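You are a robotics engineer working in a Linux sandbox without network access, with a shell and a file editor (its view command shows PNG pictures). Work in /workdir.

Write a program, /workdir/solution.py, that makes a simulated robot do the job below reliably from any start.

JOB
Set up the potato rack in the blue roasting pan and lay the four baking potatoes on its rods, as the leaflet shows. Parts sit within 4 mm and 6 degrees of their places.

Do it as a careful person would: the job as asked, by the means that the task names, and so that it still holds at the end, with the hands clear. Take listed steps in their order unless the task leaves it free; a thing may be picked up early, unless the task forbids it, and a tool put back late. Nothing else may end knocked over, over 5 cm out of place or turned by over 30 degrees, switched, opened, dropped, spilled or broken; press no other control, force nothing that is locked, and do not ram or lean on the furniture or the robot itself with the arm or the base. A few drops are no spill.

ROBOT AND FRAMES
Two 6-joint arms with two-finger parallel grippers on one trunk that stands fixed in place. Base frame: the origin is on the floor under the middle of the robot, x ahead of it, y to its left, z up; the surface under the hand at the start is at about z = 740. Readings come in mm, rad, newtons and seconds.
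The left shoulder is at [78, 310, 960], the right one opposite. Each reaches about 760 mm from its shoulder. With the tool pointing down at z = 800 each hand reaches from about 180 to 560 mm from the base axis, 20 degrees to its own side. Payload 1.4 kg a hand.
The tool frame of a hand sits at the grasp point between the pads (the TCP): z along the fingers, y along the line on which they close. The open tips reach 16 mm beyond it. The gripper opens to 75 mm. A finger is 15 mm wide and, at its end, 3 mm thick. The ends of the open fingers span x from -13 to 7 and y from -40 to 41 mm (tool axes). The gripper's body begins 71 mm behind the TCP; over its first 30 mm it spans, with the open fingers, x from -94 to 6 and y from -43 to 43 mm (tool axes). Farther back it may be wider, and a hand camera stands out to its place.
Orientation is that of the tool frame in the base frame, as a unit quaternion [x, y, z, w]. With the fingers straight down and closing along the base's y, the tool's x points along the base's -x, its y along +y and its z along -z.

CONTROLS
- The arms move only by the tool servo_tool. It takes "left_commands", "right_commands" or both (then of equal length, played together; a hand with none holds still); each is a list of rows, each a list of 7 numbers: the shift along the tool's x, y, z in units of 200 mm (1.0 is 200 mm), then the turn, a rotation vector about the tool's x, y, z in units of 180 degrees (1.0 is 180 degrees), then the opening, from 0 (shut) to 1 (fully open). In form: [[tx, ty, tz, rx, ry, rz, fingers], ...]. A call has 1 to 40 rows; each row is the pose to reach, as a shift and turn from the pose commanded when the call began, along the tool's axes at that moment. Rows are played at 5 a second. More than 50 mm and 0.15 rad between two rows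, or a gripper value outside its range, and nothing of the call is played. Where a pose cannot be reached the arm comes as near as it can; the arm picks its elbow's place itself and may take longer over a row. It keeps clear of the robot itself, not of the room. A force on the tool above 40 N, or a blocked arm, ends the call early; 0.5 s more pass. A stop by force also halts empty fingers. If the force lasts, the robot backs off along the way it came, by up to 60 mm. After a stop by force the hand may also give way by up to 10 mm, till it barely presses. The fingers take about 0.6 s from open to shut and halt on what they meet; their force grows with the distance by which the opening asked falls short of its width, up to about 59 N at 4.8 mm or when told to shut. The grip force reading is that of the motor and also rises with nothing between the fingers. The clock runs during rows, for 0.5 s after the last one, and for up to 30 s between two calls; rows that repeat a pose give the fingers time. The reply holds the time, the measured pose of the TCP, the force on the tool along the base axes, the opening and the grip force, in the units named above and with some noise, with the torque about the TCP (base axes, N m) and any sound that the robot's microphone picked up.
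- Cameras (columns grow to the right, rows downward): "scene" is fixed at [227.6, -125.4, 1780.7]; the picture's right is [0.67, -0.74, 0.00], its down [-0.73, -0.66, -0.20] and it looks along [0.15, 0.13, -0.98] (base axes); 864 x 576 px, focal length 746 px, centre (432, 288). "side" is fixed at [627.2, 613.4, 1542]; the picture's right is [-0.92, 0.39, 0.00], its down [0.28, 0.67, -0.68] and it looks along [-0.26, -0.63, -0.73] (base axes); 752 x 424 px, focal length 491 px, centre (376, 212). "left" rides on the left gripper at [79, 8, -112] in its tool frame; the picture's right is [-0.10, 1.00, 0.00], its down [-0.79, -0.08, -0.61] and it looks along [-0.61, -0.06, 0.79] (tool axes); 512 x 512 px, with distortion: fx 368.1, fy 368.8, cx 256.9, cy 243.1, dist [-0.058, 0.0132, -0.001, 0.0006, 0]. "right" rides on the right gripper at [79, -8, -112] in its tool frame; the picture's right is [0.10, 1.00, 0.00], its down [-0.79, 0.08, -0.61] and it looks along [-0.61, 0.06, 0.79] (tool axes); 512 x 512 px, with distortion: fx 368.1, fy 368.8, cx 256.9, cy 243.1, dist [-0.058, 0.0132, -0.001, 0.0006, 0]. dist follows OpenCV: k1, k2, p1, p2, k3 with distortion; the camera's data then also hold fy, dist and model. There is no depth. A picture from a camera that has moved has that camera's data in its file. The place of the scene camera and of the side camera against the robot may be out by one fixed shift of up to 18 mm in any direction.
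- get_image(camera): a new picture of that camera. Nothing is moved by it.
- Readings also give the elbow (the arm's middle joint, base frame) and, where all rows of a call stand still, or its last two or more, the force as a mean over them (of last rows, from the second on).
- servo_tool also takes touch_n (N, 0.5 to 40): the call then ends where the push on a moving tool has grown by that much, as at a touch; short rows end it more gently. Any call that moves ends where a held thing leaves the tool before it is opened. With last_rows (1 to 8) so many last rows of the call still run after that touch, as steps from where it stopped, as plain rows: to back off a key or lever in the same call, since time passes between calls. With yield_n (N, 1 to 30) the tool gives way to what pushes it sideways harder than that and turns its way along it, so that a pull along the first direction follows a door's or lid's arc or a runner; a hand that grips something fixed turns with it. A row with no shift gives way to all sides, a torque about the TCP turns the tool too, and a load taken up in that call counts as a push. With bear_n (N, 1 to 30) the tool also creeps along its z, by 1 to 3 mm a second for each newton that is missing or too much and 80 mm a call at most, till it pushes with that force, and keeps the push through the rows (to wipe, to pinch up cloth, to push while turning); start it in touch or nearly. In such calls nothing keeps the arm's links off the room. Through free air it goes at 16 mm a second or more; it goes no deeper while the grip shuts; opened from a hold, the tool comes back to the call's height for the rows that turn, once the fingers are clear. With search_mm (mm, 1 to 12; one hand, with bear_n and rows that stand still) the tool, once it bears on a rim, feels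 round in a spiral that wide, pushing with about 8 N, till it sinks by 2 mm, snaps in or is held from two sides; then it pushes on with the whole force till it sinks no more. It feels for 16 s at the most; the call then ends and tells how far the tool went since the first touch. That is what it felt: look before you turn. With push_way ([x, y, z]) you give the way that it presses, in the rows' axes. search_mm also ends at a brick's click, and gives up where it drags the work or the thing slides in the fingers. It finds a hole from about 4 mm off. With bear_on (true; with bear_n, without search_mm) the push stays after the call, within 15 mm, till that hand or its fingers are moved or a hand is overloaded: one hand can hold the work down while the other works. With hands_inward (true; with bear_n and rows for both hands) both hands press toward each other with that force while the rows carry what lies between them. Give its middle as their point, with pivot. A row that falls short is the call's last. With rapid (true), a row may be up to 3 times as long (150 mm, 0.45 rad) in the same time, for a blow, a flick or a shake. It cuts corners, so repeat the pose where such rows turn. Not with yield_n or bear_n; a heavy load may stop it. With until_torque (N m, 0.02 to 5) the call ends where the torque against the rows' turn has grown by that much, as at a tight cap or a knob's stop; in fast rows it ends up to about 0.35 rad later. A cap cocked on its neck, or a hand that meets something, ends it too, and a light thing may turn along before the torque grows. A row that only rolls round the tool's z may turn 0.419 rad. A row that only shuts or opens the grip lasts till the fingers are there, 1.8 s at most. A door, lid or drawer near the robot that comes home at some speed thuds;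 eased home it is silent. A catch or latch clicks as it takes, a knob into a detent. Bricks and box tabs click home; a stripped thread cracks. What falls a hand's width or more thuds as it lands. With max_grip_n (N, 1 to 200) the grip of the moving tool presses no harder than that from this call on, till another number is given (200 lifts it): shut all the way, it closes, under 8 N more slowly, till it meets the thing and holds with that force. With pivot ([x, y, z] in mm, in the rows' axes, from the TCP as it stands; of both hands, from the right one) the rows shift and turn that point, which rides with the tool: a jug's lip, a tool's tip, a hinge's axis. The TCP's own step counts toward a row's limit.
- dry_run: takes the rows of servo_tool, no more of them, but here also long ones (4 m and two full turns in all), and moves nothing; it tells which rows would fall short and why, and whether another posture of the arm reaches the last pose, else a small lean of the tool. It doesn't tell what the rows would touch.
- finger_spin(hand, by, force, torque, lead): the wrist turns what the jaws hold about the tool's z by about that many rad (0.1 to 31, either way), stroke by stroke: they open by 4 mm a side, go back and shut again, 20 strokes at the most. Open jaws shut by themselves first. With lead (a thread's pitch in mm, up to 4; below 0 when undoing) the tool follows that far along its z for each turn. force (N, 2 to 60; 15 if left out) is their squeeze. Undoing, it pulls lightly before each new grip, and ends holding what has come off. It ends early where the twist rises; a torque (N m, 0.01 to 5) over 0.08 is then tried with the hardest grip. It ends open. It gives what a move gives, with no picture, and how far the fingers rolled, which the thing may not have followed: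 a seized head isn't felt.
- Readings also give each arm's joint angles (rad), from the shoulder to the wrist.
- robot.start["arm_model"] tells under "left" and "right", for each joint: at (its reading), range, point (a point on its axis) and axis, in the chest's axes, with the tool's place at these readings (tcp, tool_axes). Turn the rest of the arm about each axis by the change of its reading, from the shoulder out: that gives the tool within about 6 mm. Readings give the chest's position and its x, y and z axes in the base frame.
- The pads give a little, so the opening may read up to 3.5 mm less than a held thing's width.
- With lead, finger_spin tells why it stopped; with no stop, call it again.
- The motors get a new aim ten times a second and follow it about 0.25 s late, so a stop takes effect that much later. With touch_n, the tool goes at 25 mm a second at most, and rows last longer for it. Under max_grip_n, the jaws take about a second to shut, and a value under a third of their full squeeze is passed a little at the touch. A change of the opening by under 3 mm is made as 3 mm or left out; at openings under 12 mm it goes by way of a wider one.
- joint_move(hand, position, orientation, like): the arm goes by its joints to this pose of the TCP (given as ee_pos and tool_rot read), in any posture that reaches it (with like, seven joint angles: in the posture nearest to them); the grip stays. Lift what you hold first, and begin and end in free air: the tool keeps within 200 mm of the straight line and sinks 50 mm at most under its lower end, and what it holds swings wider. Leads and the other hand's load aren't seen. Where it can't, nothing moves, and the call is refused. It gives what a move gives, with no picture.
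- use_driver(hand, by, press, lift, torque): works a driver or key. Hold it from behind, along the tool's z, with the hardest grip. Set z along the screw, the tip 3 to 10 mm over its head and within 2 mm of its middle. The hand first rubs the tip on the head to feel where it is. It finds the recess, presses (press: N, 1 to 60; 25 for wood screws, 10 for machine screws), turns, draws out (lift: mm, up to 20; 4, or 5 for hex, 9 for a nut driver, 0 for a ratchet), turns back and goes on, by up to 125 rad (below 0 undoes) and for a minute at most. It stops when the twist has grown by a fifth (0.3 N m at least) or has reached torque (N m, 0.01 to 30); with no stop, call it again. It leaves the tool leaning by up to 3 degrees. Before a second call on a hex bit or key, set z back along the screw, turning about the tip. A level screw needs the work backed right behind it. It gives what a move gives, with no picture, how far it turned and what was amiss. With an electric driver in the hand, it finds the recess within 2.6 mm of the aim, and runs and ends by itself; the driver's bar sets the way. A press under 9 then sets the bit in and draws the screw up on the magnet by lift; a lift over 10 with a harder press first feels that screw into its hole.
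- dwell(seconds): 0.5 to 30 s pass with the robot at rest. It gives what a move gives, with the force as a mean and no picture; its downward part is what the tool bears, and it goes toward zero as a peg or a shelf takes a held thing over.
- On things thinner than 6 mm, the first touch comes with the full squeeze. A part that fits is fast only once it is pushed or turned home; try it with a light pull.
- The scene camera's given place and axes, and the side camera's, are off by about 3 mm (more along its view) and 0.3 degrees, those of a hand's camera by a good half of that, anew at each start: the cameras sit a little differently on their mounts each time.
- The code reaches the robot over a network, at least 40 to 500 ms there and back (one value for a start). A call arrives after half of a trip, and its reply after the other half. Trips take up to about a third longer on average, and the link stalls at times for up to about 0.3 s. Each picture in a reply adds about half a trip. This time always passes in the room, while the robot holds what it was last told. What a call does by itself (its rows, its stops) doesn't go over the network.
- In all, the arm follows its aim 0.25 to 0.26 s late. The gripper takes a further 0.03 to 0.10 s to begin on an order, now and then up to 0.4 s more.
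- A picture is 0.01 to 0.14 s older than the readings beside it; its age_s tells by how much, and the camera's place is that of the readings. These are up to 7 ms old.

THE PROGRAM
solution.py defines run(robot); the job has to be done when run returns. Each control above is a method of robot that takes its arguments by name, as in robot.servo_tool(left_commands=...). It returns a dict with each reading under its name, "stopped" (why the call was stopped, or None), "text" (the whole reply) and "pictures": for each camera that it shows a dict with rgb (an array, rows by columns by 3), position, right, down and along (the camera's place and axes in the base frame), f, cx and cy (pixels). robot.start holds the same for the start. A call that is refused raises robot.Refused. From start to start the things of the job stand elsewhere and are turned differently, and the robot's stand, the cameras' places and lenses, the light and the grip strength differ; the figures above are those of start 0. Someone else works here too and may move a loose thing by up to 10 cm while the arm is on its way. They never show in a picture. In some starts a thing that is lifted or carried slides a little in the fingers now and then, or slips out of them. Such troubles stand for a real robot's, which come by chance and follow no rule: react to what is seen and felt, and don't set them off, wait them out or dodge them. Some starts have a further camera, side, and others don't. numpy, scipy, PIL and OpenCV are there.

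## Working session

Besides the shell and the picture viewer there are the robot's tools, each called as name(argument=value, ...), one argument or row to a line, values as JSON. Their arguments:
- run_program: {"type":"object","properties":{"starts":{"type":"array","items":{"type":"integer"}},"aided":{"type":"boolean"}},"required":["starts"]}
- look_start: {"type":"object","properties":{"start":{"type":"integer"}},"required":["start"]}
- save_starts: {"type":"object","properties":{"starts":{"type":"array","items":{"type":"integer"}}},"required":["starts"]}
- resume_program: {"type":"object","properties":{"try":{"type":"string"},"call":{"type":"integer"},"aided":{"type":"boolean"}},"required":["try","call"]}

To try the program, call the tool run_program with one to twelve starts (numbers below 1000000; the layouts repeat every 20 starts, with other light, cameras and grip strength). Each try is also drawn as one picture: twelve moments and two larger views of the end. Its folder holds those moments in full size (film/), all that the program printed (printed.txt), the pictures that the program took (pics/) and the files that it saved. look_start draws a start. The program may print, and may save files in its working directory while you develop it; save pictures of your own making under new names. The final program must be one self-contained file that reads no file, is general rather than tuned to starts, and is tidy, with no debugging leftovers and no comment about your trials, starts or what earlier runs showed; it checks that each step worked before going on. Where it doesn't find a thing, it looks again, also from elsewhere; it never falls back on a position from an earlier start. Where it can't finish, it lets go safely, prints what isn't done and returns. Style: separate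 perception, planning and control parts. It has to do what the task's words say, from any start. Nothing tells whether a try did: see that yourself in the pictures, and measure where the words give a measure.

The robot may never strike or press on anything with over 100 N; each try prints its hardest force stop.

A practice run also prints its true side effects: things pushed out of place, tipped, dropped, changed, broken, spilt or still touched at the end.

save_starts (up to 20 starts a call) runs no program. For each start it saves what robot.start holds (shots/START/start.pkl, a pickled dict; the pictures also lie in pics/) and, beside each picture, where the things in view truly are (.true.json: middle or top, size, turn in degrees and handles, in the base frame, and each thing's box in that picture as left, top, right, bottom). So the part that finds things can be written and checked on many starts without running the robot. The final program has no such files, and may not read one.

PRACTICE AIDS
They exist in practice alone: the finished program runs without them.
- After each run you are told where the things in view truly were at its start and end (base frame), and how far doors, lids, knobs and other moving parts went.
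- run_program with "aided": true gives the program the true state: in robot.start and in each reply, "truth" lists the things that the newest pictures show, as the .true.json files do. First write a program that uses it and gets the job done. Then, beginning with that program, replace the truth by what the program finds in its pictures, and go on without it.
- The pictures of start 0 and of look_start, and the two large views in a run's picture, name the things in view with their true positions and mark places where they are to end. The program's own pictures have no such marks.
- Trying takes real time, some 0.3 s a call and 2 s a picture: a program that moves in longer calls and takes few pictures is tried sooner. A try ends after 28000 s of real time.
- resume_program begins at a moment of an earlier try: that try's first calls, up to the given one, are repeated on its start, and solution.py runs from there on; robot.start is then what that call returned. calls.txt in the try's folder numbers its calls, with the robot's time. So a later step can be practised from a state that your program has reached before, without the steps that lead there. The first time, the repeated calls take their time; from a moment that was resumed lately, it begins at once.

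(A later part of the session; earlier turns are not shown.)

```bash
cd /workdir && cat src/25_things*
```

```text
class Coloured(Convex):
    """A blue (hue 1) or brown (hue -1) thing, told from what is round it by its colour."""

    def __init__(self, vertices, hue, least):
        super().__init__(vertices)
        self.hue, self.least = hue, least

    def colour_edge(self, view, pixels, normals, reach):
        """Where the colour ends, roughly, and the profiles in which that was found."""
        offsets, colours = view.profiles(pixels, normals, reach + 5)
        tint = self.hue * blueness(gaussian_filter1d(colours, 1.0, axis=1))
        rough, _, k = peaks(-slope(tint, 1.5) * (np.abs(offsets) <= reach), offsets)
        i = np.arange(len(k))
        inner, outer = (i, np.maximum(k - 7, 0)), (i, np.minimum(k + 7, len(offsets) - 1))
        ok = (tint[inner] - tint[outer] > 0.22) & (tint[inner] > self.least) & (tint[outer] < self.least + 0.05)
        return offsets, linear(colours), np.abs(offsets - rough[:, None]) < 2.6, inner, outer, ok

    def match(self, view, pixels, normals, reach):
        offsets, light, near, inner, outer, ok = self.colour_edge(view, pixels, normals, reach)
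        own, other = light[inner], unit(light[outer])
        amount = np.einsum("ijk,ik->ij", light, own - other * (own * other).sum(1, keepdims=True))
        return peaks(-slope(amount) * near, offsets)[0], ok


class Wooden(Coloured):
    """A brown thing that is made up of boxes."""

    def __init__(self, *boxes):
        super().__init__(np.vstack([corners(*box) for box in boxes]), -1, 0.25)
        self.boxes = boxes

    def edges(self, eye, spacing):
        parts = []
        for box in self.boxes:
            points, tangents = Convex(corners(*box)).edges(eye, spacing)
            beyond, keep = points + 400 * unit(points - eye), np.ones(len(points), bool)
            for other in self.boxes:
                if other is not box:
                    keep &= ~behind_box(beyond, eye, *other)
            parts.append(np.c_[points, tangents][keep])
        return np.hsplit(np.vstack(parts), 2)


class PanRim(Coloured):
    """The pan's outline where it is the rim; lower down, the glossy wall mirrors the table."""

    def edges(self, eye, spacing):
        points, tangents = super().edges(eye, spacing)
        return points[points[:, 2] > 24], tangents[points[:, 2] > 24]

    def match(self, view, pixels, normals, reach):
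        offsets, light, near, _, _, ok = self.colour_edge(view, pixels, normals, reach)
        found, rise, k = peaks(slope(light[..., 0]) * near, offsets)
        before, after, beyond = (light[np.arange(len(k)), np.clip(k + n, 0, len(offsets) - 1), 0] for n in (-4, 3, 6))
        return found, ok & (rise > 1.0) & (beyond > 1.25 * before) & (beyond > 0.8 * after)


class PostTops(Shape):
    """The tops of the posts that form the pan's slots: lighter than what is round them."""

    covers = tuple(((x - 3.5, -135, 0), (x + 3.5, 135, 28.5)) for x in (-83, 83))

    def __init__(self):
        loops = []
        for sx, sy, inner in itertools.product((1, -1), (1, -1), (99.4, 113.4)):
            (x0, x1), (y0, y1) = sorted([sx * 66.9, sx * 84]), sorted([sy * inner, sy * (inner + 7.05)])
            loops.append([(x, y, POST_TOP) for x, y in ((x0, y0), (x0, y1), (x1, y1), (x1, y0))])
        starts, ends = np.reshape(loops, (-1, 3)), np.roll(loops, -1, 1).reshape(-1, 3)
        self.starts, self.ends = starts + unit(ends - starts), ends - unit(ends - starts)

    def edges(self, eye, spacing):
        return along_lines(self.starts, self.ends, eye, 0.7 * spacing)[:2]

    def match(self, view, pixels, normals, reach):
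        reach = min(reach, 5)
        offsets, colours = view.profiles(pixels, normals, reach + 2, along=1)
        light = colours.mean(2)
        _, fall, k = peaks(-slope(light) * closeness(offsets, reach), offsets)
        found, _, _ = peaks(-slope(linear(light)) * (np.abs(offsets - offsets[k, None]) < 1.6), offsets)
        return found, (fall > 2.0) & (blueness(colours[np.arange(len(k)), k]) > 0.2)


class Plate(Shape):
    """A notched plate. Its frame is at the middle of its foot, with x along it and z up."""

    def __init__(self):
        outline = [(-80, 0), (-80, 49), (-77.4, 52)]
        for x in NOTCHES:
            outline += [(x - 7.2, 52), (x - 4.6, 49), (x - 4.6, 40), (x + 4.6, 40), (x + 4.6, 49), (x + 7.2, 52)]
        outline += [(77.4, 52), (80, 49), (80, 0)]
        self.corners = np.array([(x, 0, z) for x, z in outline], float)
        self.sides = np.roll(self.corners, -1, 0) - self.corners
        self.outward = unit(np.cross(self.sides, [0, 1, 0]))
        self.vertices = corners((-80, -2.5, 0), (80, 2.5, 52))
        limits = np.r_[-80, np.ravel([(x - 4.6, x + 4.6) for x in NOTCHES]), 80].reshape(-1, 2)
        self.covers = (((-79.7, -2.3, 0.3), (79.7, 2.3, 39.8)),) + tuple(
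            ((a + 0.2, -2.3, 30), (b - 0.2, 2.3, 48.8)) for a, b in limits) + tuple(
            ((a + 2.8, -2.3, 30), (b - 2.8, 2.3, 51.8)) for a, b in limits)

    def edges(self, eye, spacing):
        shown = ((eye - self.corners) * self.outward).sum(1) > 0
        half, starts, ends = np.array([0, 2.5, 0]), [], []
        for side in (1, -1):
            which = shown | (side * eye[1] > 2.5)
            starts.append(self.corners[which] + side * half)
            ends.append(starts[-1] + self.sides[which])
        which = shown | np.roll(shown, 1)
        starts.append(self.corners[which] - 0.7 * half)
        ends.append(self.corners[which] + 0.7 * half)
        return along_lines(np.vstack(starts), np.vstack(ends), eye, 0.7 * spacing)[:2]


class PlateEdgeOn(Plate):
    """A plate as a hand sees it from in line with it: its near end and its top."""

    def edges(self, eye, spacing):
        points, tangents = super().edges(eye, spacing)
        keep = (points[:, 0] < -79.9) | (points[:, 2] > 48.9)
        return points[keep], tangents[keep]

    def search(self, view, T, pivot, distance, turn):
        """Slides and turns the plate in its own plane till the steps of its top lie on edges."""
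        points, tangents = self.edges(apply(inv(T), view.eye), 2e-3)
        points = np.unique(points[np.abs(tangents[:, 1]) > 0.9].round(2) * [1, 0, 1], axis=0)
        points = points[~np.any([behind_box(points, apply(inv(T), view.eye), *box) for box in self.covers], 0)]
        light = cv2.GaussianBlur(np.log(view.image.mean(2) + 20), (0, 0), sigmaX=1.5, sigmaY=0.7)
        strength = np.minimum(np.abs(np.gradient(light, axis=0)), 0.07) * view.free
        steps = np.arange(-distance, distance + 0.1, 0.4)
        moves = np.array([(x, 0, z) for x in steps for z in steps])
        best = (-np.inf, T)
        for angle in np.arange(-turn, turn + 0.1, 0.4):
            turned = shift(*pivot) @ pose(rot_y(angle)) @ shift(*-np.asarray(pivot, float))
            score = view.sample(view.project(apply(T, apply(turned, points) + moves[:, None])), strength).sum(1)
            score = score * (1 - 0.004 * norm(moves, axis=1) - 0.004 * abs(angle))
            if score.max() > best[0]:
                best = (score.max(), T @ shift(*moves[score.argmax()]) @ turned)
        return best[1]


class PlateTop(Plate):
    """What shows of a plate above the pan's rim."""

    def edges(self, eye, spacing):
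        points, tangents = super().edges(eye, spacing)
        return points[points[:, 2] > 30], tangents[points[:, 2] > 30]


class RodShaft(Shape):
    """The shaft of a rod over the blue pan. The rod's frame is at its middle, with x along it."""

    def edges(self, eye, spacing):
        distance = np.hypot(eye[1], eye[2])
        angles = np.arctan2(eye[2], eye[1]) + np.array([1, -1]) * np.arccos(min(1.0, 4 / distance))
        touches = np.c_[np.zeros(2), 4 * np.cos(angles), 4 * np.sin(angles)]
        reach = np.array([[102.0, 0, 0], [-102.0, 0, 0]])
        return along_lines(touches + reach, touches - reach, eye, 1.5 * spacing)[:2]

    def match(self, view, pixels, normals, reach):
        if reach < 5:
            return super().match(view, pixels, normals, reach)
        offsets, colours = view.profiles(pixels, normals, reach + 2)
        found, rise, _ = peaks(slope(blueness(colours), 2.0) * (np.abs(offsets) <= reach), offsets)
        return found, rise > 0.04


class Placed(Shape):
    """A shape as a part of a larger thing."""

    def __init__(self, shape, T):
        self.shape, self.pose = shape, T

    def find(self, view, T, reach):
        sought, points, pixels, normals = self.shape.find(view, T @ self.pose, reach)
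        return sought, apply(self.pose, points), pixels, normals


class RodHead(Convex):
    def __init__(self, end):
        t = np.linspace(0, 2 * np.pi, 24, endpoint=False)
        super().__init__(np.vstack([np.c_[np.full(24, end * x), r * np.cos(t), r * np.sin(t)]
                                    for x, r in ((116, 6.9), (116.2, 7), (121, 7), (122, 6))]))
        self.covers = (((-116, -4.5, -4.5), (116, 4.5, 4.5)),)

    def edges(self, eye, spacing):
        return super().edges(eye, 0.6 * spacing)


def fit_held_rod(view, T):
    """Finds a rod in the fingers of the hand that took the picture, by its two heads.

    The near head is close to the camera. The far one is the first bright ridge along the shaft,
    in the slit between the fingers.
    """
    head, doubt = RodHead(-1), spread(1.5, 1, 1.5, 0.01, 0.01, 0.01)
    sight = unit(([-119, 0, 0] - apply(inv(T), view.eye)) * [1, 0, 1])
    grid = itertools.product(np.arange(-8, 8.1, 2), np.arange(-2.8, 2.9, 0.35), np.arange(-12, 12.1, 0.35))
    moves = np.array(list(grid)) @ [sight, [0, 1, 0], np.cross(sight, [0, 1, 0])]
    scores = head.scores(view, T, moves) * (1 - 0.01 * norm(moves, axis=1))
    T = fit_shape([head], [view], T @ shift(*moves[scores.argmax()]), doubt, (4, 3, 2)).pose
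    poses = [T @ shift(-119, 0, 0) @ pose(rot_y(angle)) @ shift(119, 0, 0) for angle in np.arange(11, -8, -0.1)]
    pixels = view.project([[apply(P, (119, y, np.sqrt(49 - y * y))) for P in poses]
                           for y in np.array([-1, -2, -3]) * SIDE[view.name]])
    ridge = -gaussian_filter1d(np.log(view.sample(pixels).mean((0, 2)) + 20), 2.5, order=2)
    if ridge.max() < 0.008:
        return Fit(T)
    first = np.argmax(ridge > 0.008)
    return fit_shape([head], [view], poses[first + ridge[first:first + 12].argmax()], doubt, (3, 2))


class Skin(Shape):
    """The speckles on one potato, learnt from pictures in which its pose is known."""

    STEP, HALF = 0.5, 9

    def __init__(self):
        self.centres, self.normals = potato_vertices(420), potato_normals(420)
        across = unit(np.cross(self.normals, [0.1, 0.2, 1.0]))
        self.axes = np.stack([across, np.cross(self.normals, across)], 1)
        self.patches, self.clearness = {}, np.zeros(len(self.centres))

    def learn(self, view, T):
        """Keeps the patches that this view shows more clearly than any before."""
        clearness = self._clearness(view, T)
        for k in np.flatnonzero(clearness > 1.3 * self.clearness):
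            self.patches[k], self.clearness[k] = self._patch(view, T, k, self.HALF), clearness[k]

    def _clearness(self, view, T):
        sight = apply(inv(T), view.eye) - self.centres
        square = (unit(sight) * self.normals).sum(1)
        rims = self.centres[:, None] + self.HALF * self.STEP * np.concatenate([self.axes, -self.axes], 1)
        shown = (square > 0.5) & view.shows(view.project(apply(T, rims))).all(1)
        return shown * square / np.maximum(norm(sight, axis=1), 120)

    def _patch(self, view, T, k, half):
        """A square of the skin, laid flat and with the shading taken out."""
        steps = self.STEP * np.arange(-half, half + 1)
        places = self.centres[k] + np.stack(np.meshgrid(steps, steps), -1) @ self.axes[k]
        patch = view.sample(view.project(apply(T, places)), view.light)
        return np.clip(patch - cv2.GaussianBlur(patch, (0, 0), 4.0), -0.08, 0.08)

    def find(self, view, T, reach):
        sought, found = np.flatnonzero(self._clearness(view, T) * self.clearness), []
        far = int(np.ceil(reach / self.STEP * norm(T[:3, 3] - view.eye) / view.focal[0])) + 1
        offsets = self.STEP * np.arange(-far, far + 1)
        for k in sought:
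            patch = self._patch(view, T, k, self.HALF + far)
            score = cv2.matchTemplate(patch, self.patches[k], cv2.TM_CCOEFF_NORMED)
            row, column = np.unravel_index(score.argmax(), score.shape)
            if score[row, column] > 0.55 and 0 < row < 2 * far and 0 < column < 2 * far:
                place = self.centres[k] + peaks(np.array([score[row], score[:, column]]), offsets)[0] @ self.axes[k]
                found += [np.r_[self.centres[k], place, normal] for normal in np.eye(2)]
        points, places, normals = np.hsplit(np.reshape(found, (-1, 8)), [3, 6])
        return 2 * len(sought), points, view.project(apply(T, places)), normals


class Potato:
    """One potato: its pose and, once it lies on the rods, its place there."""

    def __init__(self, T):
        self.pose, self.place, self.skin = T, None, Skin()
        self.fits, self.tries = False, 0

    def recognise(self, view):
        """Finds it by its outline, as it lies on the table either way round, and learns its skin."""
        guesses = [level(self.pose) @ pose(rot_z(yaw) @ rot_x(POTATO_ROLL)) for yaw in (0, 180)]
        fit = max((fit_shape(POTATO, [view], T, spread(10, 10, 2, 0.3, 0.3, 10), (30, 20, 12, 8, 5, 3, 2))
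                   for T in guesses), key=lambda fit: fit.count)
        if fit.good(40, 0.6):
            self.pose = fit.pose
            self.skin.learn(view, fit.pose)
        return fit.good(40, 0.6)

    def follow(self, view, T, doubt=spread(3, 3, 3, 6, 3, 3)):
        """Finds it near a pose by its outline and its speckles."""
        rough = fit_shape(POTATO, [view], T, np.minimum(doubt, spread(20, 20, 20, 1, 2, 20)), (30, 20, 12, 8, 5)).pose
        fits = []
        for roll in (0, 10, -10, 20, -20, 30, -30):
            start = fit_shape([self.skin], [view], rough @ pose(rot_x(roll)), spread(1, 1, 1, 6, 3, 3), (12, 6)).pose
            fits.append(fit_shape([self.skin, *POTATO], [view], T, doubt, (5, 3, 2), start))
            if fits[-1].good(40, 0.4) and fit_shape([self.skin], [view], fits[-1].pose, doubt / 100, (2,)).good(10, 0.3):
                self.pose = fits[-1].pose
                return True
        best = max(fits, key=lambda fit: fit.count)
        if not fit_shape(POTATO, [view], best.pose, doubt / 100, (3,)).good(30, 0.45):
            return False
        self.pose = best.pose
        return True


def corners(low, high):
    return np.array(list(itertools.product(*zip(low, high))), float)


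def pan_vertices():
    loops = []
    for t in np.linspace(0, np.pi / 2, 4):
        c, s = 1 - np.cos(t), 1 - np.sin(t)
        for inset, z in ((2.5 * c, 28 - 2.5 * s), (1.2 + 6.4 * c, 6.4 * s)):
            for k, (sx, sy) in enumerate([(1, 1), (-1, 1), (-1, -1), (1, -1)]):
                a = (k + np.linspace(0, 1, 7)) * np.pi / 2
                loops.append(np.c_[sx * 72.6 + (12.4 - inset) * np.cos(a),
                                   sy * 122.6 + (12.4 - inset) * np.sin(a), np.full(7, z)])
    return np.vstack(loops)


def potato_vertices(count=1500):
    """A potato, with x along it and y across its width: an ellipsoid scaled by a polynomial."""
    k = np.arange(count) + 0.5
    x, turn = 1 - 2 * k / count, k * np.pi * (3 - 5 ** 0.5)
    u = np.c_[x, np.sqrt(1 - x * x) * np.cos(turn), np.sqrt(1 - x * x) * np.sin(turn)]
    powers = [(i, j, n - i - j) for n in (7, 8) for i in range(n + 1) for j in range(n + 1 - i)]
    scale = sum(c * np.prod(u ** p, axis=1) for c, p in zip(POTATO_TERMS, powers))
    return u * scale[:, None] * [44, 27, 21]


def potato_normals(count):
    points, surface = potato_vertices(count), potato_vertices(3000)
    near = [surface[norm(surface - point, axis=1) < 7] for point in points]
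    normals = np.array([np.linalg.svd(patch - patch.mean(0))[2][2] for patch in near])
    return normals * np.sign((normals * points).sum(1, keepdims=True))


PAN_FLOOR, POST_TOP, ROD_SEAT, POTATO_SEAT = 3.5, 24.3, 47.5, 69.4
POTATO_HEIGHT, POTATO_ROLL = 20.3, 13.0
POTATO_AXES = pose(rot_z(0.8) @ rot_y(-1.3))
NOTCHES = (-55, -21, 21, 55)
HOLDER_SLOTS = (-24, 24)
REST_PLACES = (-49.5, -16.5, 16.5, 49.5)
POTATO_TERMS = (
    0.026, 0.001, -0.157, 0.066, -0.064, -0.092, 0.033, 0.001, 0.004, 0.203, -0.228, -0.244, -0.292, -0.110,
    -0.042, -0.128, 0.456, 0.369, -0.316, -0.001, -0.032, 0.079, 0.001, 0.548, 0.063, -0.019, -0.150, 0.460,
    -0.069, 0.050, -0.177, 0.046, -0.040, 0.076, 0.125, 0.024, 0.959, 0.060, 4.534, 0.060, 6.312, 0.108, 3.971,
    0.037, 0.997, -0.047, -0.169, 0.413, 0.430, 0.511, 0.377, 0.159, 0.016, 4.698, 0.105, 12.982, 0.478, 13.149,
    0.020, 4.208, 0.127, 0.422, -0.033, -0.282, -0.176, 0.050, 7.969, 0.028, 15.637, 0.188, 7.494, 0.289, 0.090,
    0.556, 0.132, 4.524, -0.195, 4.853, -0.151, -0.064, 0.907)

PAN_OUTLINE = Coloured(pan_vertices(), 1, 0.25)
PAN = (PanRim(pan_vertices(), 1, 0.25), PostTops())
HOLDER = (Wooden(((-38, -88, 0), (38, 88, 18))).covered(((x - 5, -83, 18), (x + 5, 83, 61)) for x in HOLDER_SLOTS),)
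REST = (Wooden(((-74.8, -65.5, 0), (74.8, 65.5, 7)), *(((x - 5.3, -63.6, 7), (x + 5.3, 63.6, 22)) for x in (-65, 65)))
        .covered(((-125, y - 6.5, 17), (125, y + 6.5, 27)) for y in REST_PLACES),)
PLATE, PLATE_EDGE_ON = (Plate(),), (PlateEdgeOn(),)
POTATO = (Coloured(potato_vertices(), -1, 0.25),)


class TopView:
    """A picture laid flat on a level, for finding things by their colour and outline."""

    CELL = 2.5

    def __init__(self, view, low, high, z):
        self.view, self.z = view, z
        xs, ys = (np.arange(a, b, self.CELL) for a, b in zip(low, high))
        self.places = np.stack(np.meshgrid(xs, ys, [z], indexing="ij"), -1)[:, :, 0]
        pixels = view.project(self.places)
        self.known = view.shows(pixels) & ((self.places - view.eye) @ view.pose[:3, 2] > 20)
        self.tint = blueness(view.sample(pixels, cv2.GaussianBlur(view.image, (0, 0), 0.8)))

    def footprint(self, vertices, T, size):
        """The cells that a convex thing hides, in a square of that size round its place."""
        points = apply(T, vertices)
        eye = self.view.eye if self.view.name in HANDS else T[:3, 3] + [0, 0, 1e4]
        flat = eye + (points - eye) * ((self.z - eye[2]) / np.minimum(points[:, 2] - eye[2], -1))[:, None]
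        cells = ((flat - T[:3, 3])[:, 1::-1] / self.CELL + size // 2) * 16
        mask = np.zeros((size, size), np.uint8)
        return cv2.fillConvexPoly(mask, cv2.convexHull(cells.astype(np.int32)), 1, shift=4)

    def scores(self, shape, z, yaws):
        """For each cell the best agreement (up to 1) of the shape's outline there, and its yaw."""
        colour = np.clip((shape.hue * self.tint - 0.2) / 0.08, -1, 1).astype(np.float32)
        if shape.covers:
            colour = cv2.morphologyEx(colour, cv2.MORPH_CLOSE, cv2.getStructuringElement(cv2.MORPH_ELLIPSE, (7, 7)))
        colour *= self.known
        size = 2 * int(np.abs(shape.vertices[:, :2]).max() * 1.3 / self.CELL + 16) + 1
        middle, brush = self.places.mean((0, 1)), cv2.getStructuringElement(cv2.MORPH_ELLIPSE, (9, 9))
        best, best_yaw = np.full(colour.shape, -1.0), np.zeros(colour.shape)
        for yaw in yaws:
            T = flat_pose(middle[0], middle[1], z, yaw)
            body = self.footprint(shape.vertices, T, size)
            inner, outer = body - cv2.erode(body, brush), cv2.dilate(body, brush) - body
            kernel = (inner / max(inner.sum(), 1) - outer / max(outer.sum(), 1)).astype(np.float32) / 2
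            score = cv2.filter2D(colour, -1, kernel, borderType=cv2.BORDER_CONSTANT)
            best_yaw[score > best] = yaw
            best = np.maximum(best, score)
        return best, best_yaw

    def search(self, shape, z, yaws, count=1, apart=50.0, allowed=None):
        """The best places of a shape, as (score, pose), no nearer to each other than `apart`."""
        score, yaw = self.scores(shape, z, yaws)
        if allowed is not None:
            score[~allowed(self.places)] = -1
        found = []
        for _ in range(count):
            cell = np.unravel_index(score.argmax(), score.shape)
            found.append((score[cell], flat_pose(*self.places[cell][:2], z, yaw[cell])))
            score[norm(self.places - self.places[cell], axis=2) < apart] = -1
        return found
```

```bash
cd /workdir && cat src/30_calib* src/35_scene* src/40_plan* src/45_world*
```

```text
def adjoint(T):
    """Carries a small motion of a frame over to the frame T that rides on it."""
    R, (x, y, z) = T[:3, :3].T, T[:3, 3]
    return np.block([[R, -R @ np.array([[0, -z, y], [z, 0, -x], [-y, x, 0]])], [np.zeros((3, 3)), R]])


class Calibration:
    """Where the hands and cameras truly are, worked out from sightings of things on the table.

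    Each arm has an offset and some play in every joint, and its camera sits a little off on its
    mount. The unknowns are these, the table's height, and x, y and yaw of each mark (a thing
    that stood still while it was sighted).
    """

    SCATTER = 0.09 * DEG
    ARM_PRIOR = np.r_[np.zeros(12), np.array([0.15, 0.05, 0.04, 0.04, 0.06, 0.07]) * DEG]
    ARM_SIGMA = np.r_[np.full(6, 2.0 * DEG), spread(1.5, 1.5, 1.5, 0.2, 0.2, 0.2), np.full(6, 0.04 * DEG)]
    TABLE = 36

    def __init__(self, chains):
        self.chains = chains
        self.prior = np.r_[self.ARM_PRIOR, self.ARM_PRIOR, 0.0]
        self.sigma = np.r_[self.ARM_SIGMA, self.ARM_SIGMA, 2.0]
        self.values = self.prior.copy()
        self.covariance = np.diag(self.sigma ** 2)
        self.sightings = []

    @property
    def table(self):
        return TABLE_Z + self.values[self.TABLE]

    def offsets(self, hand):
        return self.values[18 * HANDS.index(hand):][:6]

    def mount_error(self, hand):
        return from_twist(self.values[18 * HANDS.index(hand) + 6:][:6])

    def play(self, hand):
        return self.values[18 * HANDS.index(hand) + 12:][:6]

    def angles(self, hand, readings, slack):
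        """The true joint angles; slack tells to which side (-1 to 1) each joint's play is taken up."""
        return readings + self.offsets(hand) - self.play(hand) * slack

    def tool(self, view):
        return self.chains[view.name].forward(self.angles(view.name, view.joints, view.slack))

    def camera(self, view):
        return self.tool(view) @ view.mount @ self.mount_error(view.name)

    def new_mark(self, T, doubt):
        """Adds a mark believed at T, give or take so many mm, and returns its handle."""
        start = [T[0, 3], T[1, 3], heading(T) * DEG]
        sigma = [doubt, doubt, doubt / 200]
        self.prior, self.values = np.r_[self.prior, start], np.r_[self.values, start]
        self.sigma = np.r_[self.sigma, sigma]
        self.covariance = block_diag(self.covariance, np.diag(np.square(sigma)))
        return len(self.values) - 3

    def mark(self, k):
        return flat_pose(*self.values[k:k + 2], self.table, self.values[k + 2] / DEG)

    def _model(self, view, k):
        """How the mark's place in the camera changes with the unknowns, and the noise in it."""
        at, arm = self.mark(k), 18 * HANDS.index(view.name)
        joints = self.chains[view.name].jacobian(view.joints + self.offsets(view.name), at)
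        J = np.zeros((6, len(self.values)))
        J[:, arm:arm + 6], J[:, arm + 12:arm + 18] = -joints, joints * view.slack
        J[:, arm + 6:arm + 12] = -adjoint(inv(self.camera(view)) @ at)
        J[:3, k:k + 2], J[5, k + 2], J[2, self.TABLE] = at[:2, :3].T, 1, 1
        loose = spread(0.4, 0.4, 0.4, 0.08, 0.08, 0.08) * np.interp(view.joints[2], [28 * DEG, 58 * DEG], [6, 1])
        return J, joints @ joints.T * self.SCATTER ** 2 + np.diag(loose ** 2)

    def doubt(self, view, k):
        """The covariance of where a mark will be found by a view."""
        J, noise = self._model(view, k)
        return J @ self.covariance @ J.T + noise

    def add(self, view, k, fit):
        self.sightings.append((view, k, inv(view.pose) @ fit.measured, inv(fit.information + 1e-9 * np.eye(6))))
        self.solve()

    def solve(self):
        """Updates the unknowns, and returns how badly each sighting agrees with them."""
        for _ in range(3):
            information = np.diag(self.sigma ** -2.0)
            pull, misses = (self.prior - self.values) / self.sigma ** 2, []
            for view, k, seen, covariance in self.sightings:
                J, noise = self._model(view, k)
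                miss = to_twist(inv(self.mark(k)) @ self.camera(view) @ seen)
                weight = inv(covariance + noise)
                misses.append(np.sqrt(abs(miss @ weight @ miss)))
                weight = weight * min(1.0, 3.5 / misses[-1])
                information, pull = information + J.T @ weight @ J, pull + J.T @ weight @ miss
            self.covariance = inv(information)
            self.values = self.values + self.covariance @ pull
        return np.array(misses)


class Landmark:
    """A thing that stands flat on the table, followed from picture to picture."""

    def __init__(self, outline, shapes, calibration, T):
        self.outline, self.shapes, self.calibration = outline, shapes, calibration
        self.mark = calibration.new_mark(T, 12.0)

    @property
    def pose(self):
        return self.calibration.mark(self.mark)

    def touched(self, doubt=1.5):
        """Allows for the thing having been nudged."""
        self.mark = self.calibration.new_mark(self.pose, doubt)

    def moved_to(self, T):
        self.mark = self.calibration.new_mark(T, 8.0)

    def sight(self, view, covers=()):
        """Fits the thing in a view near where it was, and lets the calibration learn from that.

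        Returns its pose as this view has it, or None if it isn't there.
        """
        view.pose = self.calibration.camera(view)
        doubt = self.calibration.doubt(view, self.mark)
        shapes = [shape.covered(covers) for shape in self.shapes]
        starts, least = [self.pose @ shift(x, 0, z) for x, z in ((0, 0), (4, -4), (-4, 4), (4, 4), (-4, -4))], (35, 0.55)
        if np.sqrt(doubt[0, 0] + doubt[1, 1]) > 8:
            offsets = np.random.default_rng(0).multivariate_normal(np.zeros(6), doubt / 3, 6)
            starts = [self.pose, self._search(view, 60, 9)] + [self.pose @ from_twist(offset) for offset in offsets]
            starts = [fit_shape([self.outline.covered(covers)], [view], self.pose, doubt, (30, 24, 16, 10, 6), T).pose
                      for T in starts]
            least = (55, 0.7)
        fit = max((fit_shape(shapes, [view], self.pose, 2 * doubt, (10, 6, 4, 3, 2), T) for T in starts),
                  key=lambda fit: fit.count)
        miss = to_twist(inv(self.pose) @ fit.pose)
        if not fit.good(*least) or miss @ np.linalg.solve(doubt, miss) > 40:
            return None
        self.calibration.add(view, self.mark, fit)
        return self.calibration.camera(view) @ inv(view.pose) @ fit.pose

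    def find_again(self, view, covers=()):
        """Looks for the thing in a wider area, in case it has been moved."""
        view.pose = self.calibration.camera(view)
        start, doubt = self._search(view, 130, 45), spread(10, 10, 2, 0.4, 0.4, 5)
        T = fit_shape([self.outline.covered(covers)], [view], start, doubt, (24, 16, 10, 6)).pose
        fit = fit_shape([shape.covered(covers) for shape in self.shapes], [view], start, doubt, (10, 6, 4, 3, 2), T)
        if not fit.good(60, 0.7):
            return None
        self.mark = self.calibration.new_mark(fit.pose, 4.0)
        return self.sight(view, covers)

    def _search(self, view, distance, turn):
        T = self.pose
        top = TopView(view, T[:2, 3] - distance - 160, T[:2, 3] + distance + 160, T[2, 3] + 16)
        return top.search(self.outline, T[2, 3], heading(T) + np.arange(-turn, turn + 1, 3),
                          allowed=lambda places: norm(places[..., :2] - T[:2, 3], axis=-1) < distance)[0][1]


def level(T):
    return flat_pose(*T[:3, 3], heading(T))


def survey(view):
    """The rough places of all things in a picture from above; None for what isn't seen."""
    top = TopView(view, (200, -640), (800, 580), TABLE_Z + 18)
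    taken, found = [], {}

    def free(places):
        clear = np.ones(places.shape[:2], bool)
        for T, half_x, half_y in taken:
            local = apply(inv(T), places)
            clear &= (np.abs(local[..., 0]) > half_x + 15) | (np.abs(local[..., 1]) > half_y + 15)
        return clear

    for name, shapes in (("pan", PAN), ("rest", REST), ("holder", HOLDER)):
        score, T = top.search(shapes[0], TABLE_Z, range(-90, 90, 3), allowed=free)[0]
        found[name] = None
        if score > 0.56:
            found[name] = level(fit_shape(shapes, [view], T, spread(4, 4, 0.1, 0.01, 0.01, 2), (5, 4, 3)).pose)
            taken.append((T, *shapes[0].vertices.max(0)[:2]))
    places = top.search(POTATO[0], TABLE_Z + POTATO_HEIGHT, range(-90, 90, 10), 4, allowed=free)
    found["potatoes"] = [T for score, T in places if score > 0.65]
    return found


# ======================================================================================
# PLANNING
# ======================================================================================

def grasp(pitch, roll, point):
    """The tool's pose in a thing's frame: closing across it, with the camera on its -x side."""
    return pose(rot_x(roll) @ rot_y(-pitch) @ DOWN, point)


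def lifted(T, height):
    return shift(0, 0, height) @ T


def aim_camera(mount, target, yaw, pitch, distance, row_angle):
    """The tool's pose that puts a target so far from the camera, and so many degrees up the picture."""
    R = rot_z(yaw) @ rot_y(-pitch) @ DOWN
    sight = apply(mount, distance * np.array([0, -np.sin(row_angle * DEG), np.cos(row_angle * DEG)]))
    return pose(R, np.asarray(target, float) - R @ sight)


def hand_balls(opening):
    """The hand as balls in the tool's frame: x, y, z and radius."""
    balls = [(85, 0, -122, 24), (45, 0, -130, 22), (-44, 0, -135, 42), (-44, 0, -185, 42)]
    for side in (1, -1):
        y = opening / 2
        balls += [(2, side * (y + 1.5), 13, 4), (-2, side * (y + 3), 0, 7), (-6, side * (y + 6), -18, 11),
                  (-12, side * (y + 10), -42, 17), (-36, side * (y + 10), -55, 15),
                  (-12, side * max(28, y + 12), -82, 20), (-74, side * max(28, y + 12), -88, 20)]
    return np.array(balls, float)


def box_balls(low, high, radius):
    """A long thing as a row of balls along its x."""
    xs = np.linspace(low[0] + radius, high[0] - radius, int((high[0] - low[0]) / 14) + 1)
    zs = np.unique([low[2] + radius, high[2] - radius])
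    return np.array([(x, 0, z, radius) for x in xs for z in zs], float)


def moved_balls(T, balls):
    return np.c_[apply(T, balls[:, :3]), balls[:, 3]]


class Room:
    """What the arms have to keep clear of: the table and a set of named boxes."""

    def __init__(self):
        self.boxes, self.table = {}, TABLE_Z

    def put(self, name, T, low, high, rounding=0.0):
        self.boxes[name] = (inv(T), (np.asarray(low) + high) / 2, (np.asarray(high) - low) / 2 - rounding, rounding)

    def drop(self, name):
        self.boxes.pop(name, None)

    def clearance(self, balls, ignore=()):
        least = (balls[:, 2] - balls[:, 3]).min() - self.table
        for name, (to_box, middle, half, rounding) in self.boxes.items():
            if name not in ignore and name[0] not in ignore:
                beyond = np.abs(apply(to_box, balls[:, :3]) - middle) - half
                gaps = norm(np.maximum(beyond, 0), axis=1) + np.minimum(beyond.max(1), 0) - balls[:, 3]
                least = min(least, gaps.min() - rounding)
        return least


class Planner:
    """Postures and paths for one arm, in its true joint angles."""

    SEED = np.array([0.0, 0.8, 1.2, 0.6, 1.57, 0.0])

    def __init__(self, hand, calibration, room):
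        self.hand, self.calibration, self.room = hand, calibration, room
        self.chain = calibration.chains[hand]
        self.load = np.zeros((0, 4))
        self.opening = 75.0
        self.other_arm = np.zeros((0, 4))

    def angles(self, T, margin=0.07, seed=None):
        """The angles for a pose, or None unless it is well within reach."""
        if seed is None:
            seed = self.SEED + [np.arctan2(T[1, 3] - 310 * SIDE[self.hand], T[0, 3] - 78), 0, 0, 0, 0, 0]
        q = self.chain.inverse(T, seed)
        if q is None:
            return None
        readings = q - self.calibration.offsets(self.hand)
        room = min((readings - self.chain.range[:, 0]).min(), (self.chain.range[:, 1] - readings).min())
        return q if room > margin and readings[2] > 0.38 + margin else None

    def balls(self, q):
        """The arm, the hand and what it holds, as balls in the base frame."""
        T, joints, _ = self.chain.frames(q)
        forearm = [np.r_[joints[2] + (joints[3] - joints[2]) * t, 42] for t in (0, 0.33, 0.67, 1)]
        return np.vstack([moved_balls(T, np.vstack([hand_balls(self.opening), self.load])), forearm])

    def clearance(self, q, ignore=()):
        balls = self.balls(q)
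        least = self.room.clearance(balls, ignore)
        trunk = np.hypot(np.maximum(balls[:, 0] - 130, 0), np.maximum(np.abs(balls[:, 1]) - 150, 0))
        least = min(least, (trunk - balls[:, 3]).min())
        if len(self.other_arm):
            gaps = norm(balls[:, None, :3] - self.other_arm[:, :3], axis=2) - balls[:, 3:] - self.other_arm[:, 3]
            least = min(least, gaps.min() - 20)
        return least

    def cheapest(self, choices, gap):
        """Of some (cost, pose) in rising order, the best pose that has that much room and little strain."""
        best = (np.inf, None)
        for cost, T in choices:
            if cost >= best[0]:
                break
            q = self.angles(T)
            if q is not None and cost + 4 * self.strain(T) < best[0] and self.clearance(q) >= gap:
                best = (cost + 4 * self.strain(T), T)
        return best[1]

    def strain(self, T):
        """0 for a pose that the arm takes with its elbow well bent, 1 at full stretch, infinite beyond that."""
        q = self.angles(T, 0.04)
        return np.inf if q is None else max(0.0, (58 - q[2] / DEG) / 32)

    def leaning(self, seat, held, price=0.025):
        """A seat, rolled toward the robot as far as that saves more strain than `price` for each degree."""
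        seats = {lean: seat @ pose(rot_x(SIDE[self.hand] * lean)) for lean in range(0, 40, 2)}
        return seats[min(seats, key=lambda lean: self.strain(seats[lean] @ inv(held)) + price * lean)]

    def raised(self, q, frame, height):
        """The angles at which the shoulder alone has raised a frame on the tool."""
        rate = frame[2, :3] @ self.chain.jacobian(q, frame)[:3, 1]
        return q + [0, height / rate, 0, 0, 0, 0]

    def between(self, a, b, step):
        """Angles on the way from a to b, about `step` mm apart at the tool."""
        A, B = self.chain.forward(a), self.chain.forward(b)
        length = max(norm(B[:3, 3] - A[:3, 3]), 300 * norm(rotvec(inv(A) @ B)), 300 * np.abs(b - a).max())
        count = max(1, int(np.ceil(length / step)))
        return [a + (b - a) * k / count for k in range(1, count + 1)]

    def straight(self, q, T, step):
        """Angles that take the tool along a straight line; None if that leaves the arm's reach."""
        A, path = self.chain.forward(q), []
        way = to_twist(inv(A) @ T)
        count = max(1, int(np.ceil(max(norm(way[:3]), 300 * norm(way[3:])) / step)))
        for k in range(1, count + 1):
            q = self.angles(A @ from_twist(way * k / count), 0.01, q)
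            if q is None:
                return None
            path.append(q)
        return path

    def route(self, q, T, gap=15.0):
        """Waypoints to a pose that keep clear of everything; None if there are none."""
        goal = self.angles(T, 0.02)
        if goal is None:
            return None
        A, ends = self.chain.forward(q), (self.clearance(q), self.clearance(goal))
        detours = [(0, 0), (25, 0), (50, 0), (40, 50), (85, 0), (80, 60), (130, 40), (110, 130)]
        leave = [self._detour(A, q, *d) for d in detours]
        enter = [self._detour(T, goal, *d) for d in detours]
        for i, j in sorted(itertools.product(range(len(detours)), repeat=2), key=lambda p: (max(p), sum(p))):
            if leave[i] is None or enter[j] is None:
                continue
            waypoints = [q] + [leave[i]] * (i > 0) + [enter[j]] * (j > 0) + [goal]
            path = [p for a, b in zip(waypoints, waypoints[1:]) for p in self.between(a, b, 15)]
            if all(self.clearance(p) >= min(gap, ends[0] - 2 + 2 * k, ends[1] - 2 + 2 * (len(path) - 1 - k))
                   for k, p in enumerate(path)):
                return waypoints[1:]
        return None

    def _detour(self, T, q, up, back):
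        inward = unit([78 - T[0, 3], 310 * SIDE[self.hand] - T[1, 3], 0])
        angles = self.angles(shift(*(back * inward + [0, 0, up])) @ T, 0.03, q)
        return self.raised(q, T, up) if angles is None and not back else angles



def potato_grip(pitch, roll):
    return grasp(pitch, roll, (0, 0, 0)) @ shift(0, 0, -9)


def plan_potato(planner, source, name, seat, most_roll, most_strain):
    """The best way for one arm to take a potato and lay it flat on a seat.

    Returns its cost, the grip in the potato's frame and the roll that the potato is left with;
    None if there is no way.
    """
    def roomy(T, gap):
        return (planner.room.clearance(moved_balls(T, hand_balls(53)), [name]) > 2.3
                and planner.room.clearance(moved_balls(T, hand_balls(68)), [name]) > gap)

    ways = []
    for pitch, lean in itertools.product((18, 25, 32, 38, 44, 50), range(-15, 22, 3)):
        roll = SIDE[planner.hand] * lean
        strain = planner.strain(seat @ potato_grip(pitch, roll))
        if strain < most_strain and roomy(seat @ potato_grip(pitch, roll), 1):
            cost = 2 * strain + (lean / 22) ** 2 + ((pitch - 27) / 22) ** 2
            ways += [(cost + bool(left) * (1 + abs(left) / 20), pitch, roll, left)
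                     for left in range(-most_roll, most_roll + 1, 3)]
    shoulder = np.array([78, 310 * SIDE[planner.hand], 0])
    lying = upright(source, (source[:3, 3] - shoulder) * [1, 1, 0])
    for cost, pitch, roll, left in sorted(ways):
        grip = potato_grip(pitch, roll - left)
        if abs(roll - left) < 23 and roomy(lying @ grip, 3) and planner.strain(lying @ grip) < most_strain + 0.15:
            return cost, inv(source) @ lying @ grip, (pitch, roll, round(float(planner.strain(seat @ potato_grip(pitch, roll))),2)), left
    return None


def plate_seat(side):
    return shift(0, 110 * side, PAN_FLOOR)


def rod_seat(x):
    return flat_pose(x, 0, ROD_SEAT, 90)


def potato_seat(place):
    return flat_pose(*place, POTATO_SEAT, 90)


class Workplace:
    """What is known of the things on the table. Parts of the rack are kept in the pan's frame."""

    def __init__(self, calibration, room, found):
        self.calibration, self.room = calibration, room
        self.pan = Landmark(PAN_OUTLINE, PAN, calibration, facing(found["pan"], (1, 0, 0)))
        self.holder = Landmark(HOLDER[0], HOLDER, calibration, facing(found["holder"], (1, 0, 0)))
        self.rest = Landmark(REST[0], REST, calibration, facing(found["rest"], (1, 0, 0)))
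        self.potatoes = [Potato(T) for T in found["potatoes"]]
        self.plates, self.rods = [], []
        room.put(("leaflet",), shift(self.pan.pose[0, 3] + 100, self.pan.pose[1, 3], TABLE_Z) @ pose(rot_y(30)),
                 (0, -240, 0), (100, 240, 320))
        room.put(("others",), shift(0, self.rest.pose[1, 3] - 130, TABLE_Z), (330, -400, 0), (800, 0, 120))
        self.refresh()

    def rack(self):
        """The parts that are in the pan, as boxes by name."""
        boxes = {("plate", side): ((-81, 110 * side - 4, 0), (81, 110 * side + 4, 56)) for side in self.plates}
        boxes.update({("rod", x): ((x - 4, -122, ROD_SEAT - 4), (x + 4, 122, ROD_SEAT + 4)) for x in self.rods})
        return boxes

    @property
    def laid(self):
        return {potato.place: potato for potato in self.potatoes if potato.place}

    def refresh(self, held=None):
        """Tells the room where things are now."""
        room, pan = self.room, self.pan.pose
        room.table = self.calibration.table
        room.boxes = {name: box for name, box in room.boxes.items() if name[0] in ("leaflet", "others")}
        room.put(("pan",), pan, (-85, -135, 0), (85, 135, 28))
        room.put(("holder",), self.holder.pose, (-38, -88, 0), (38, 88, 58 if len(self.plates) < 2 else 18))
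        room.put(("rest",), self.rest.pose, (-122, -66, 0), (122, 66, 30))
        for name, (low, high) in self.rack().items():
            room.put(name, pan, low, high, 4 if name[0] == "rod" else 0)
        for potato in self.potatoes:
            if potato is not held:
                room.put(("potato", potato), potato.pose, (-44, -27, -21), (44, 27, 21), 17)

    def beside_potatoes(self, view):
        for potato in self.laid.values():
            view = view.without(apply(potato.pose, POTATO[0].vertices), 8)
        return view

    def plate_top(self, side):
        return PlateTop().covered(((x - 7, -125 - 110 * side, 37), (x + 7, 125 - 110 * side, 51)) for x in self.rods)

    def see_pan(self, view):
        return self.pan.sight(self.beside_potatoes(view), self.rack().values())

    def see_plate(self, view, pan, side):
        """The pose of a plate that stands in the pan, or None if it isn't seen there."""
        seat, shapes, doubt = pan @ plate_seat(side), [self.plate_top(side)], spread(2.5, 2, 1.2, 1.5, 0.3, 0.5)
        fit = max((fit_shape(shapes, [view], seat, doubt, (12, 8, 5, 3, 2), seat @ shift(x, 0, 0))
                   for x in (0, -3, 3, -6, 6)), key=lambda fit: fit.count)
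        return fit.pose if fit.good(50, 0.65) else None

    def see_rack(self, view, T, doubt):
        """The pose of the finished rack, going by its rods and plates; None if it isn't seen near T."""
        shapes = ([Placed(RodShaft(), rod_seat(x)) for x in self.rods]
                  + [Placed(self.plate_top(side), plate_seat(side)) for side in self.plates])
        view = self.beside_potatoes(view)
        starts = [T @ shift(0, k * doubt[1], 0) for k in ((0, 1.3, -1.3) if doubt[1] > 1 else (0,))]
        fit = max((fit_shape(shapes, [view], T, doubt, (22, 14, 8, 5, 3, 2), start) for start in starts),
                  key=lambda fit: fit.count)
        return fit.pose if fit.good(25, 0.35) else None
```

```bash
cd /workdir && cat src/50_arm*
```

```text
# ======================================================================================
# CONTROL
# ======================================================================================

class Trouble(Exception):
    """A step didn't go as planned."""


class Dropped(Trouble):
    """What the hand held has left it."""


class Arm:
    """Drives one arm by its joints, allowing for their friction and play."""

    LAG = np.array([0.22, 0.95, 0.45, 0.42, 0.35, 0.35]) * DEG
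    GIVE = np.array([0, 0.65, 2.1, 4.4, 4.4, 0]) * DEG / 1000
    SCATTER = np.array([0.08, 0.2, 0.25, 0.22, 0.14, 0.14]) * DEG

    def __init__(self, robot, hand, calibration, room):
        self.robot, self.hand, self.calibration = robot, hand, calibration
        self.chain, self.plan = calibration.chains[hand], Planner(hand, calibration, room)
        self.other = self.held = None
        self.balls, self.weight = np.zeros((0, 4)), 0.0
        self.slack, self.droop, self.push = np.zeros(6), np.zeros(6), np.zeros(6)
        self.reply = robot.start
        self.readings = self._read(robot.start)
        self.aim = self.readings.copy()
        self.grip = 1.0
        self.mounts = [inv(self.chain.forward(self.readings)) @ View(hand, robot.start["pictures"][hand]).given]

    # ---- what the arm knows of itself

    @property
    def angles(self):
        return self.calibration.angles(self.hand, self.readings, self.slack)

    @property
    def tool(self):
        return self.chain.forward(self.angles)

    @property
    def opening(self):
        return self.reply[self.hand + "_gripper_width"]

    @property
    def mount(self):
        first = self.mounts[0]
        return first @ from_twist(np.median([to_twist(inv(first) @ m) for m in self.mounts], axis=0))

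    def _read(self, reply):
        """The joint readings, made finer by the reading of the tool's place."""
        q = np.array(reply[self.hand + "_joint angles"])[Chain.JOINTS]
        place = self.chain.forward(q)[:3, 3]
        J = self.chain.jacobian(q, shift(*place))[:3]
        miss = np.array(reply[self.hand + "_ee_pos"]) - place
        return q + J.T @ np.linalg.solve(J @ J.T + 250 ** 2 * np.eye(3), miss)

    def _moved_to(self, readings):
        play = np.maximum(self.calibration.play(self.hand), 0.03 * DEG)
        self.slack = np.clip(self.slack + (readings - self.readings) / play, -1, 1)
        self.readings = readings

    def look(self):
        view = View(self.hand, self.robot.get_image(camera=self.hand)["pictures"][self.hand])
        if len(self.mounts) < 25:
            self.mounts.append(inv(self.chain.forward(self.readings)) @ view.given)
        readings = self.chain.inverse(view.given @ inv(self.mount), self.readings)
        if readings is not None:
            self._moved_to(readings)
        view.ride(self.readings, self.slack, self.mount, self.opening)
        view.pose = self.calibration.camera(view)
        return view

    def hold(self, held, load=None):
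        """Notes the pose of a part in the tool's frame, and its balls and weight when it is first taken."""
        self.held = held
        self.balls, self.weight = load or (self.balls, self.weight)
        self.plan.load = moved_balls(held, self.balls)

    def let_go(self, opening):
        self.held, self.weight, self.plan.load = None, 0.0, np.zeros((0, 4))
        self.fingers(opening)

    def sag(self):
        """By how much the aims have to lead the joints for the weight of the arm and its load."""
        return self.droop + self.weight * self.GIVE * self.chain.jacobian(self.readings, shift(*self.tool[:3, 3]))[2]

    # ---- moves

    def _play(self, aims, **options):
        """Sends joint aims as rows, in as many calls as that takes."""
        for k in range(0, len(aims), 40):
            origin, part = inv(self.chain.forward(self.aim)), aims[k:k + 40]
            twists = [to_twist(origin @ self.chain.forward(aim)) for aim in part]
            rows = [[*(t[:3] / 200).tolist(), *(t[3:] / np.pi).tolist(), float(self.grip)] for t in twists]
            self.reply = self.robot.servo_tool(**{self.hand + "_commands": rows}, **options)
            self.aim = part[-1]
            if self.reply["stopped"] or "as far as the arm can" in self.reply["text"]:
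                self._moved_to(self._read(self.reply))
                self.aim = self.readings.copy()
                raise Trouble("the move ended early: %s" % (self.reply["stopped"] or self.reply["text"]))

    def follow(self, path, learn=True):
        """Goes through a list of true joint angles, each aim leading its joint by the joint's lag."""
        offsets, play = self.calibration.offsets(self.hand), self.calibration.play(self.hand)
        at, way, turned_at, aims, sag = self.angles, np.zeros(6), self.readings, [], self.sag()
        for q in path:
            moves = np.abs(q - at) > 0.04 * DEG
            turned_at = np.where(moves & (np.sign(q - at) * way < 0), at - offsets + play * way, turned_at)
            way, at = np.where(moves, np.sign(q - at), way), np.where(moves, q, at)
            wanted = np.where(way != 0, at - offsets + play * way, self.readings)
            aims.append(wanted + sag + self.LAG * way + self.push * (self.push * way > 0))
        self._play(self._within_limits(aims) + [aims[-1]])
        self._moved_to(turned_at)
        self._moved_to(self._read(self.reply))
        if learn:
            went = (self.readings - turned_at) * way > 0.08 * DEG
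            gain = np.interp(self.readings[2], [45 * DEG, 65 * DEG], [0.1, 0.35])
            self.droop += gain * went * (self.aim - self.readings - sag - self.LAG * way)
            self.push = (~went) * way * (np.abs(self.push) * (self.push * way > 0) + 0.12 * DEG)

    def _within_limits(self, aims):
        """The same aims, with more in between wherever two lie too far apart for one row."""
        rows = [self.aim]
        for aim in aims:
            way = to_twist(inv(self.chain.forward(rows[-1])) @ self.chain.forward(aim))
            count = int(max(norm(way[:3]) / 45, norm(way[3:]) / 0.135)) + 1
            rows += [rows[-1] + (aim - rows[-1]) * k / count for k in range(1, count + 1)]
        return rows[1:]

    def travel(self, T, step=36.0):
        """Goes to a pose by a way that is clear of everything."""
        self.plan.other_arm = self.other.plan.balls(self.other.angles)
        waypoints = self.plan.route(self.angles, T)
        if waypoints is None:
            raise Trouble("no free way for the %s arm" % self.hand)
        path = [q for a, b in zip([self.angles] + waypoints, waypoints) for q in self.plan.between(a, b, step)]
        before = path[-2] if len(path) > 1 else self.angles
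        self.follow(path[:-1] + [before + (path[-1] - before) * t for t in (0.6, 0.9, 1.0)])

    def line(self, T, step=12.0, learn=True):
        path = self.plan.straight(self.angles, T, step)
        if path is None:
            raise Trouble("the %s arm can't reach there" % self.hand)
        self.follow(path, learn)

    def rise(self, height):
        """Goes straight up or, where the arm is stretched too far for that, up by the shoulder's turn."""
        path = self.plan.straight(self.angles, lifted(self.tool, height), 12)
        self.follow(path or self.plan.between(self.angles, self.plan.raised(self.angles, self.tool, height), 12))

    def above(self, point, goal, height):
        """The tool's pose from which the shoulder's turn will sink a frame on the tool onto its goal."""
        q = self.plan.angles(goal @ inv(point), 0.02, self.angles)
        if q is None:
            raise Trouble("the %s arm can't reach there" % self.hand)
        return self.chain.forward(self.plan.raised(q, goal, height))

    def miss(self, point, goal, tolerance, hover=None):
        """How far a frame on the tool is from its goal, in tolerances, and how each joint changes that.

        A frame that is to hover above the goal is judged where the shoulder's turn will sink it to.
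        """
        frame = self.tool @ point
        error, J = to_twist(inv(frame) @ goal), self.chain.jacobian(self.angles, frame)
        if hover is not None:
            up = goal[:3, 2] @ frame[:3, :3]
            height, climb = -up @ error[:3], up @ J[:3]
            error, J = error + J[:, 1] * height / climb[1], J - np.outer(J[:, 1], climb) / climb[1]
            error[2], J[2] = hover - height, climb
        return error / tolerance, J / tolerance[:, None]

    def settle(self, point, goal, tolerance, hover=None, tries=6):
        """Nudges the joints that do most good until a frame on the tool is near enough its goal."""
        for _ in range(tries):
            error, J = self.miss(point, goal, tolerance, hover)
            if np.abs(error).max() < 1:
                return True
            best = (np.inf, None)
            for used in itertools.product((0, 1), repeat=6):
                A = J * used
                change = np.linalg.solve(A.T @ A + np.eye(6) / (3 * DEG) ** 2, A.T @ error)
                cost = norm(error - A @ change) ** 2 + norm(A * self.SCATTER) ** 2 + norm(change / (3 * DEG)) ** 2
                if any(used) and cost < best[0]:
                    best = (cost, change)
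            self.follow([self.angles + best[1]])
        return np.abs(self.miss(point, goal, tolerance, hover)[0]).max() < 1

    def sink(self, point, depth, press=0.0):
        """Lowers a frame on the tool by the shoulder alone, so that no other joint can jump.

        The shoulder's aim goes on by `press` mm. Returns how far the frame has come down.
        """
        frame, count = self.tool @ point, 3 + int((depth + press) / 4)
        depths = np.linspace(1 / count, 1, count) * (depth + press)
        self.follow([self.plan.raised(self.angles, frame, -depth) for depth in depths], learn=False)
        return frame[2, 3] - (self.tool @ point)[2, 3]

    def fingers(self, opening, force=None):
        """Opens or shuts the fingers where the hand is."""
        self.grip, self.plan.opening = opening / 75, opening
        self._play([self.readings + self.sag()] * (7 if force and force < 100 else 2), **({"max_grip_n": force} if force else {}))
        self._moved_to(self._read(self.reply))
```

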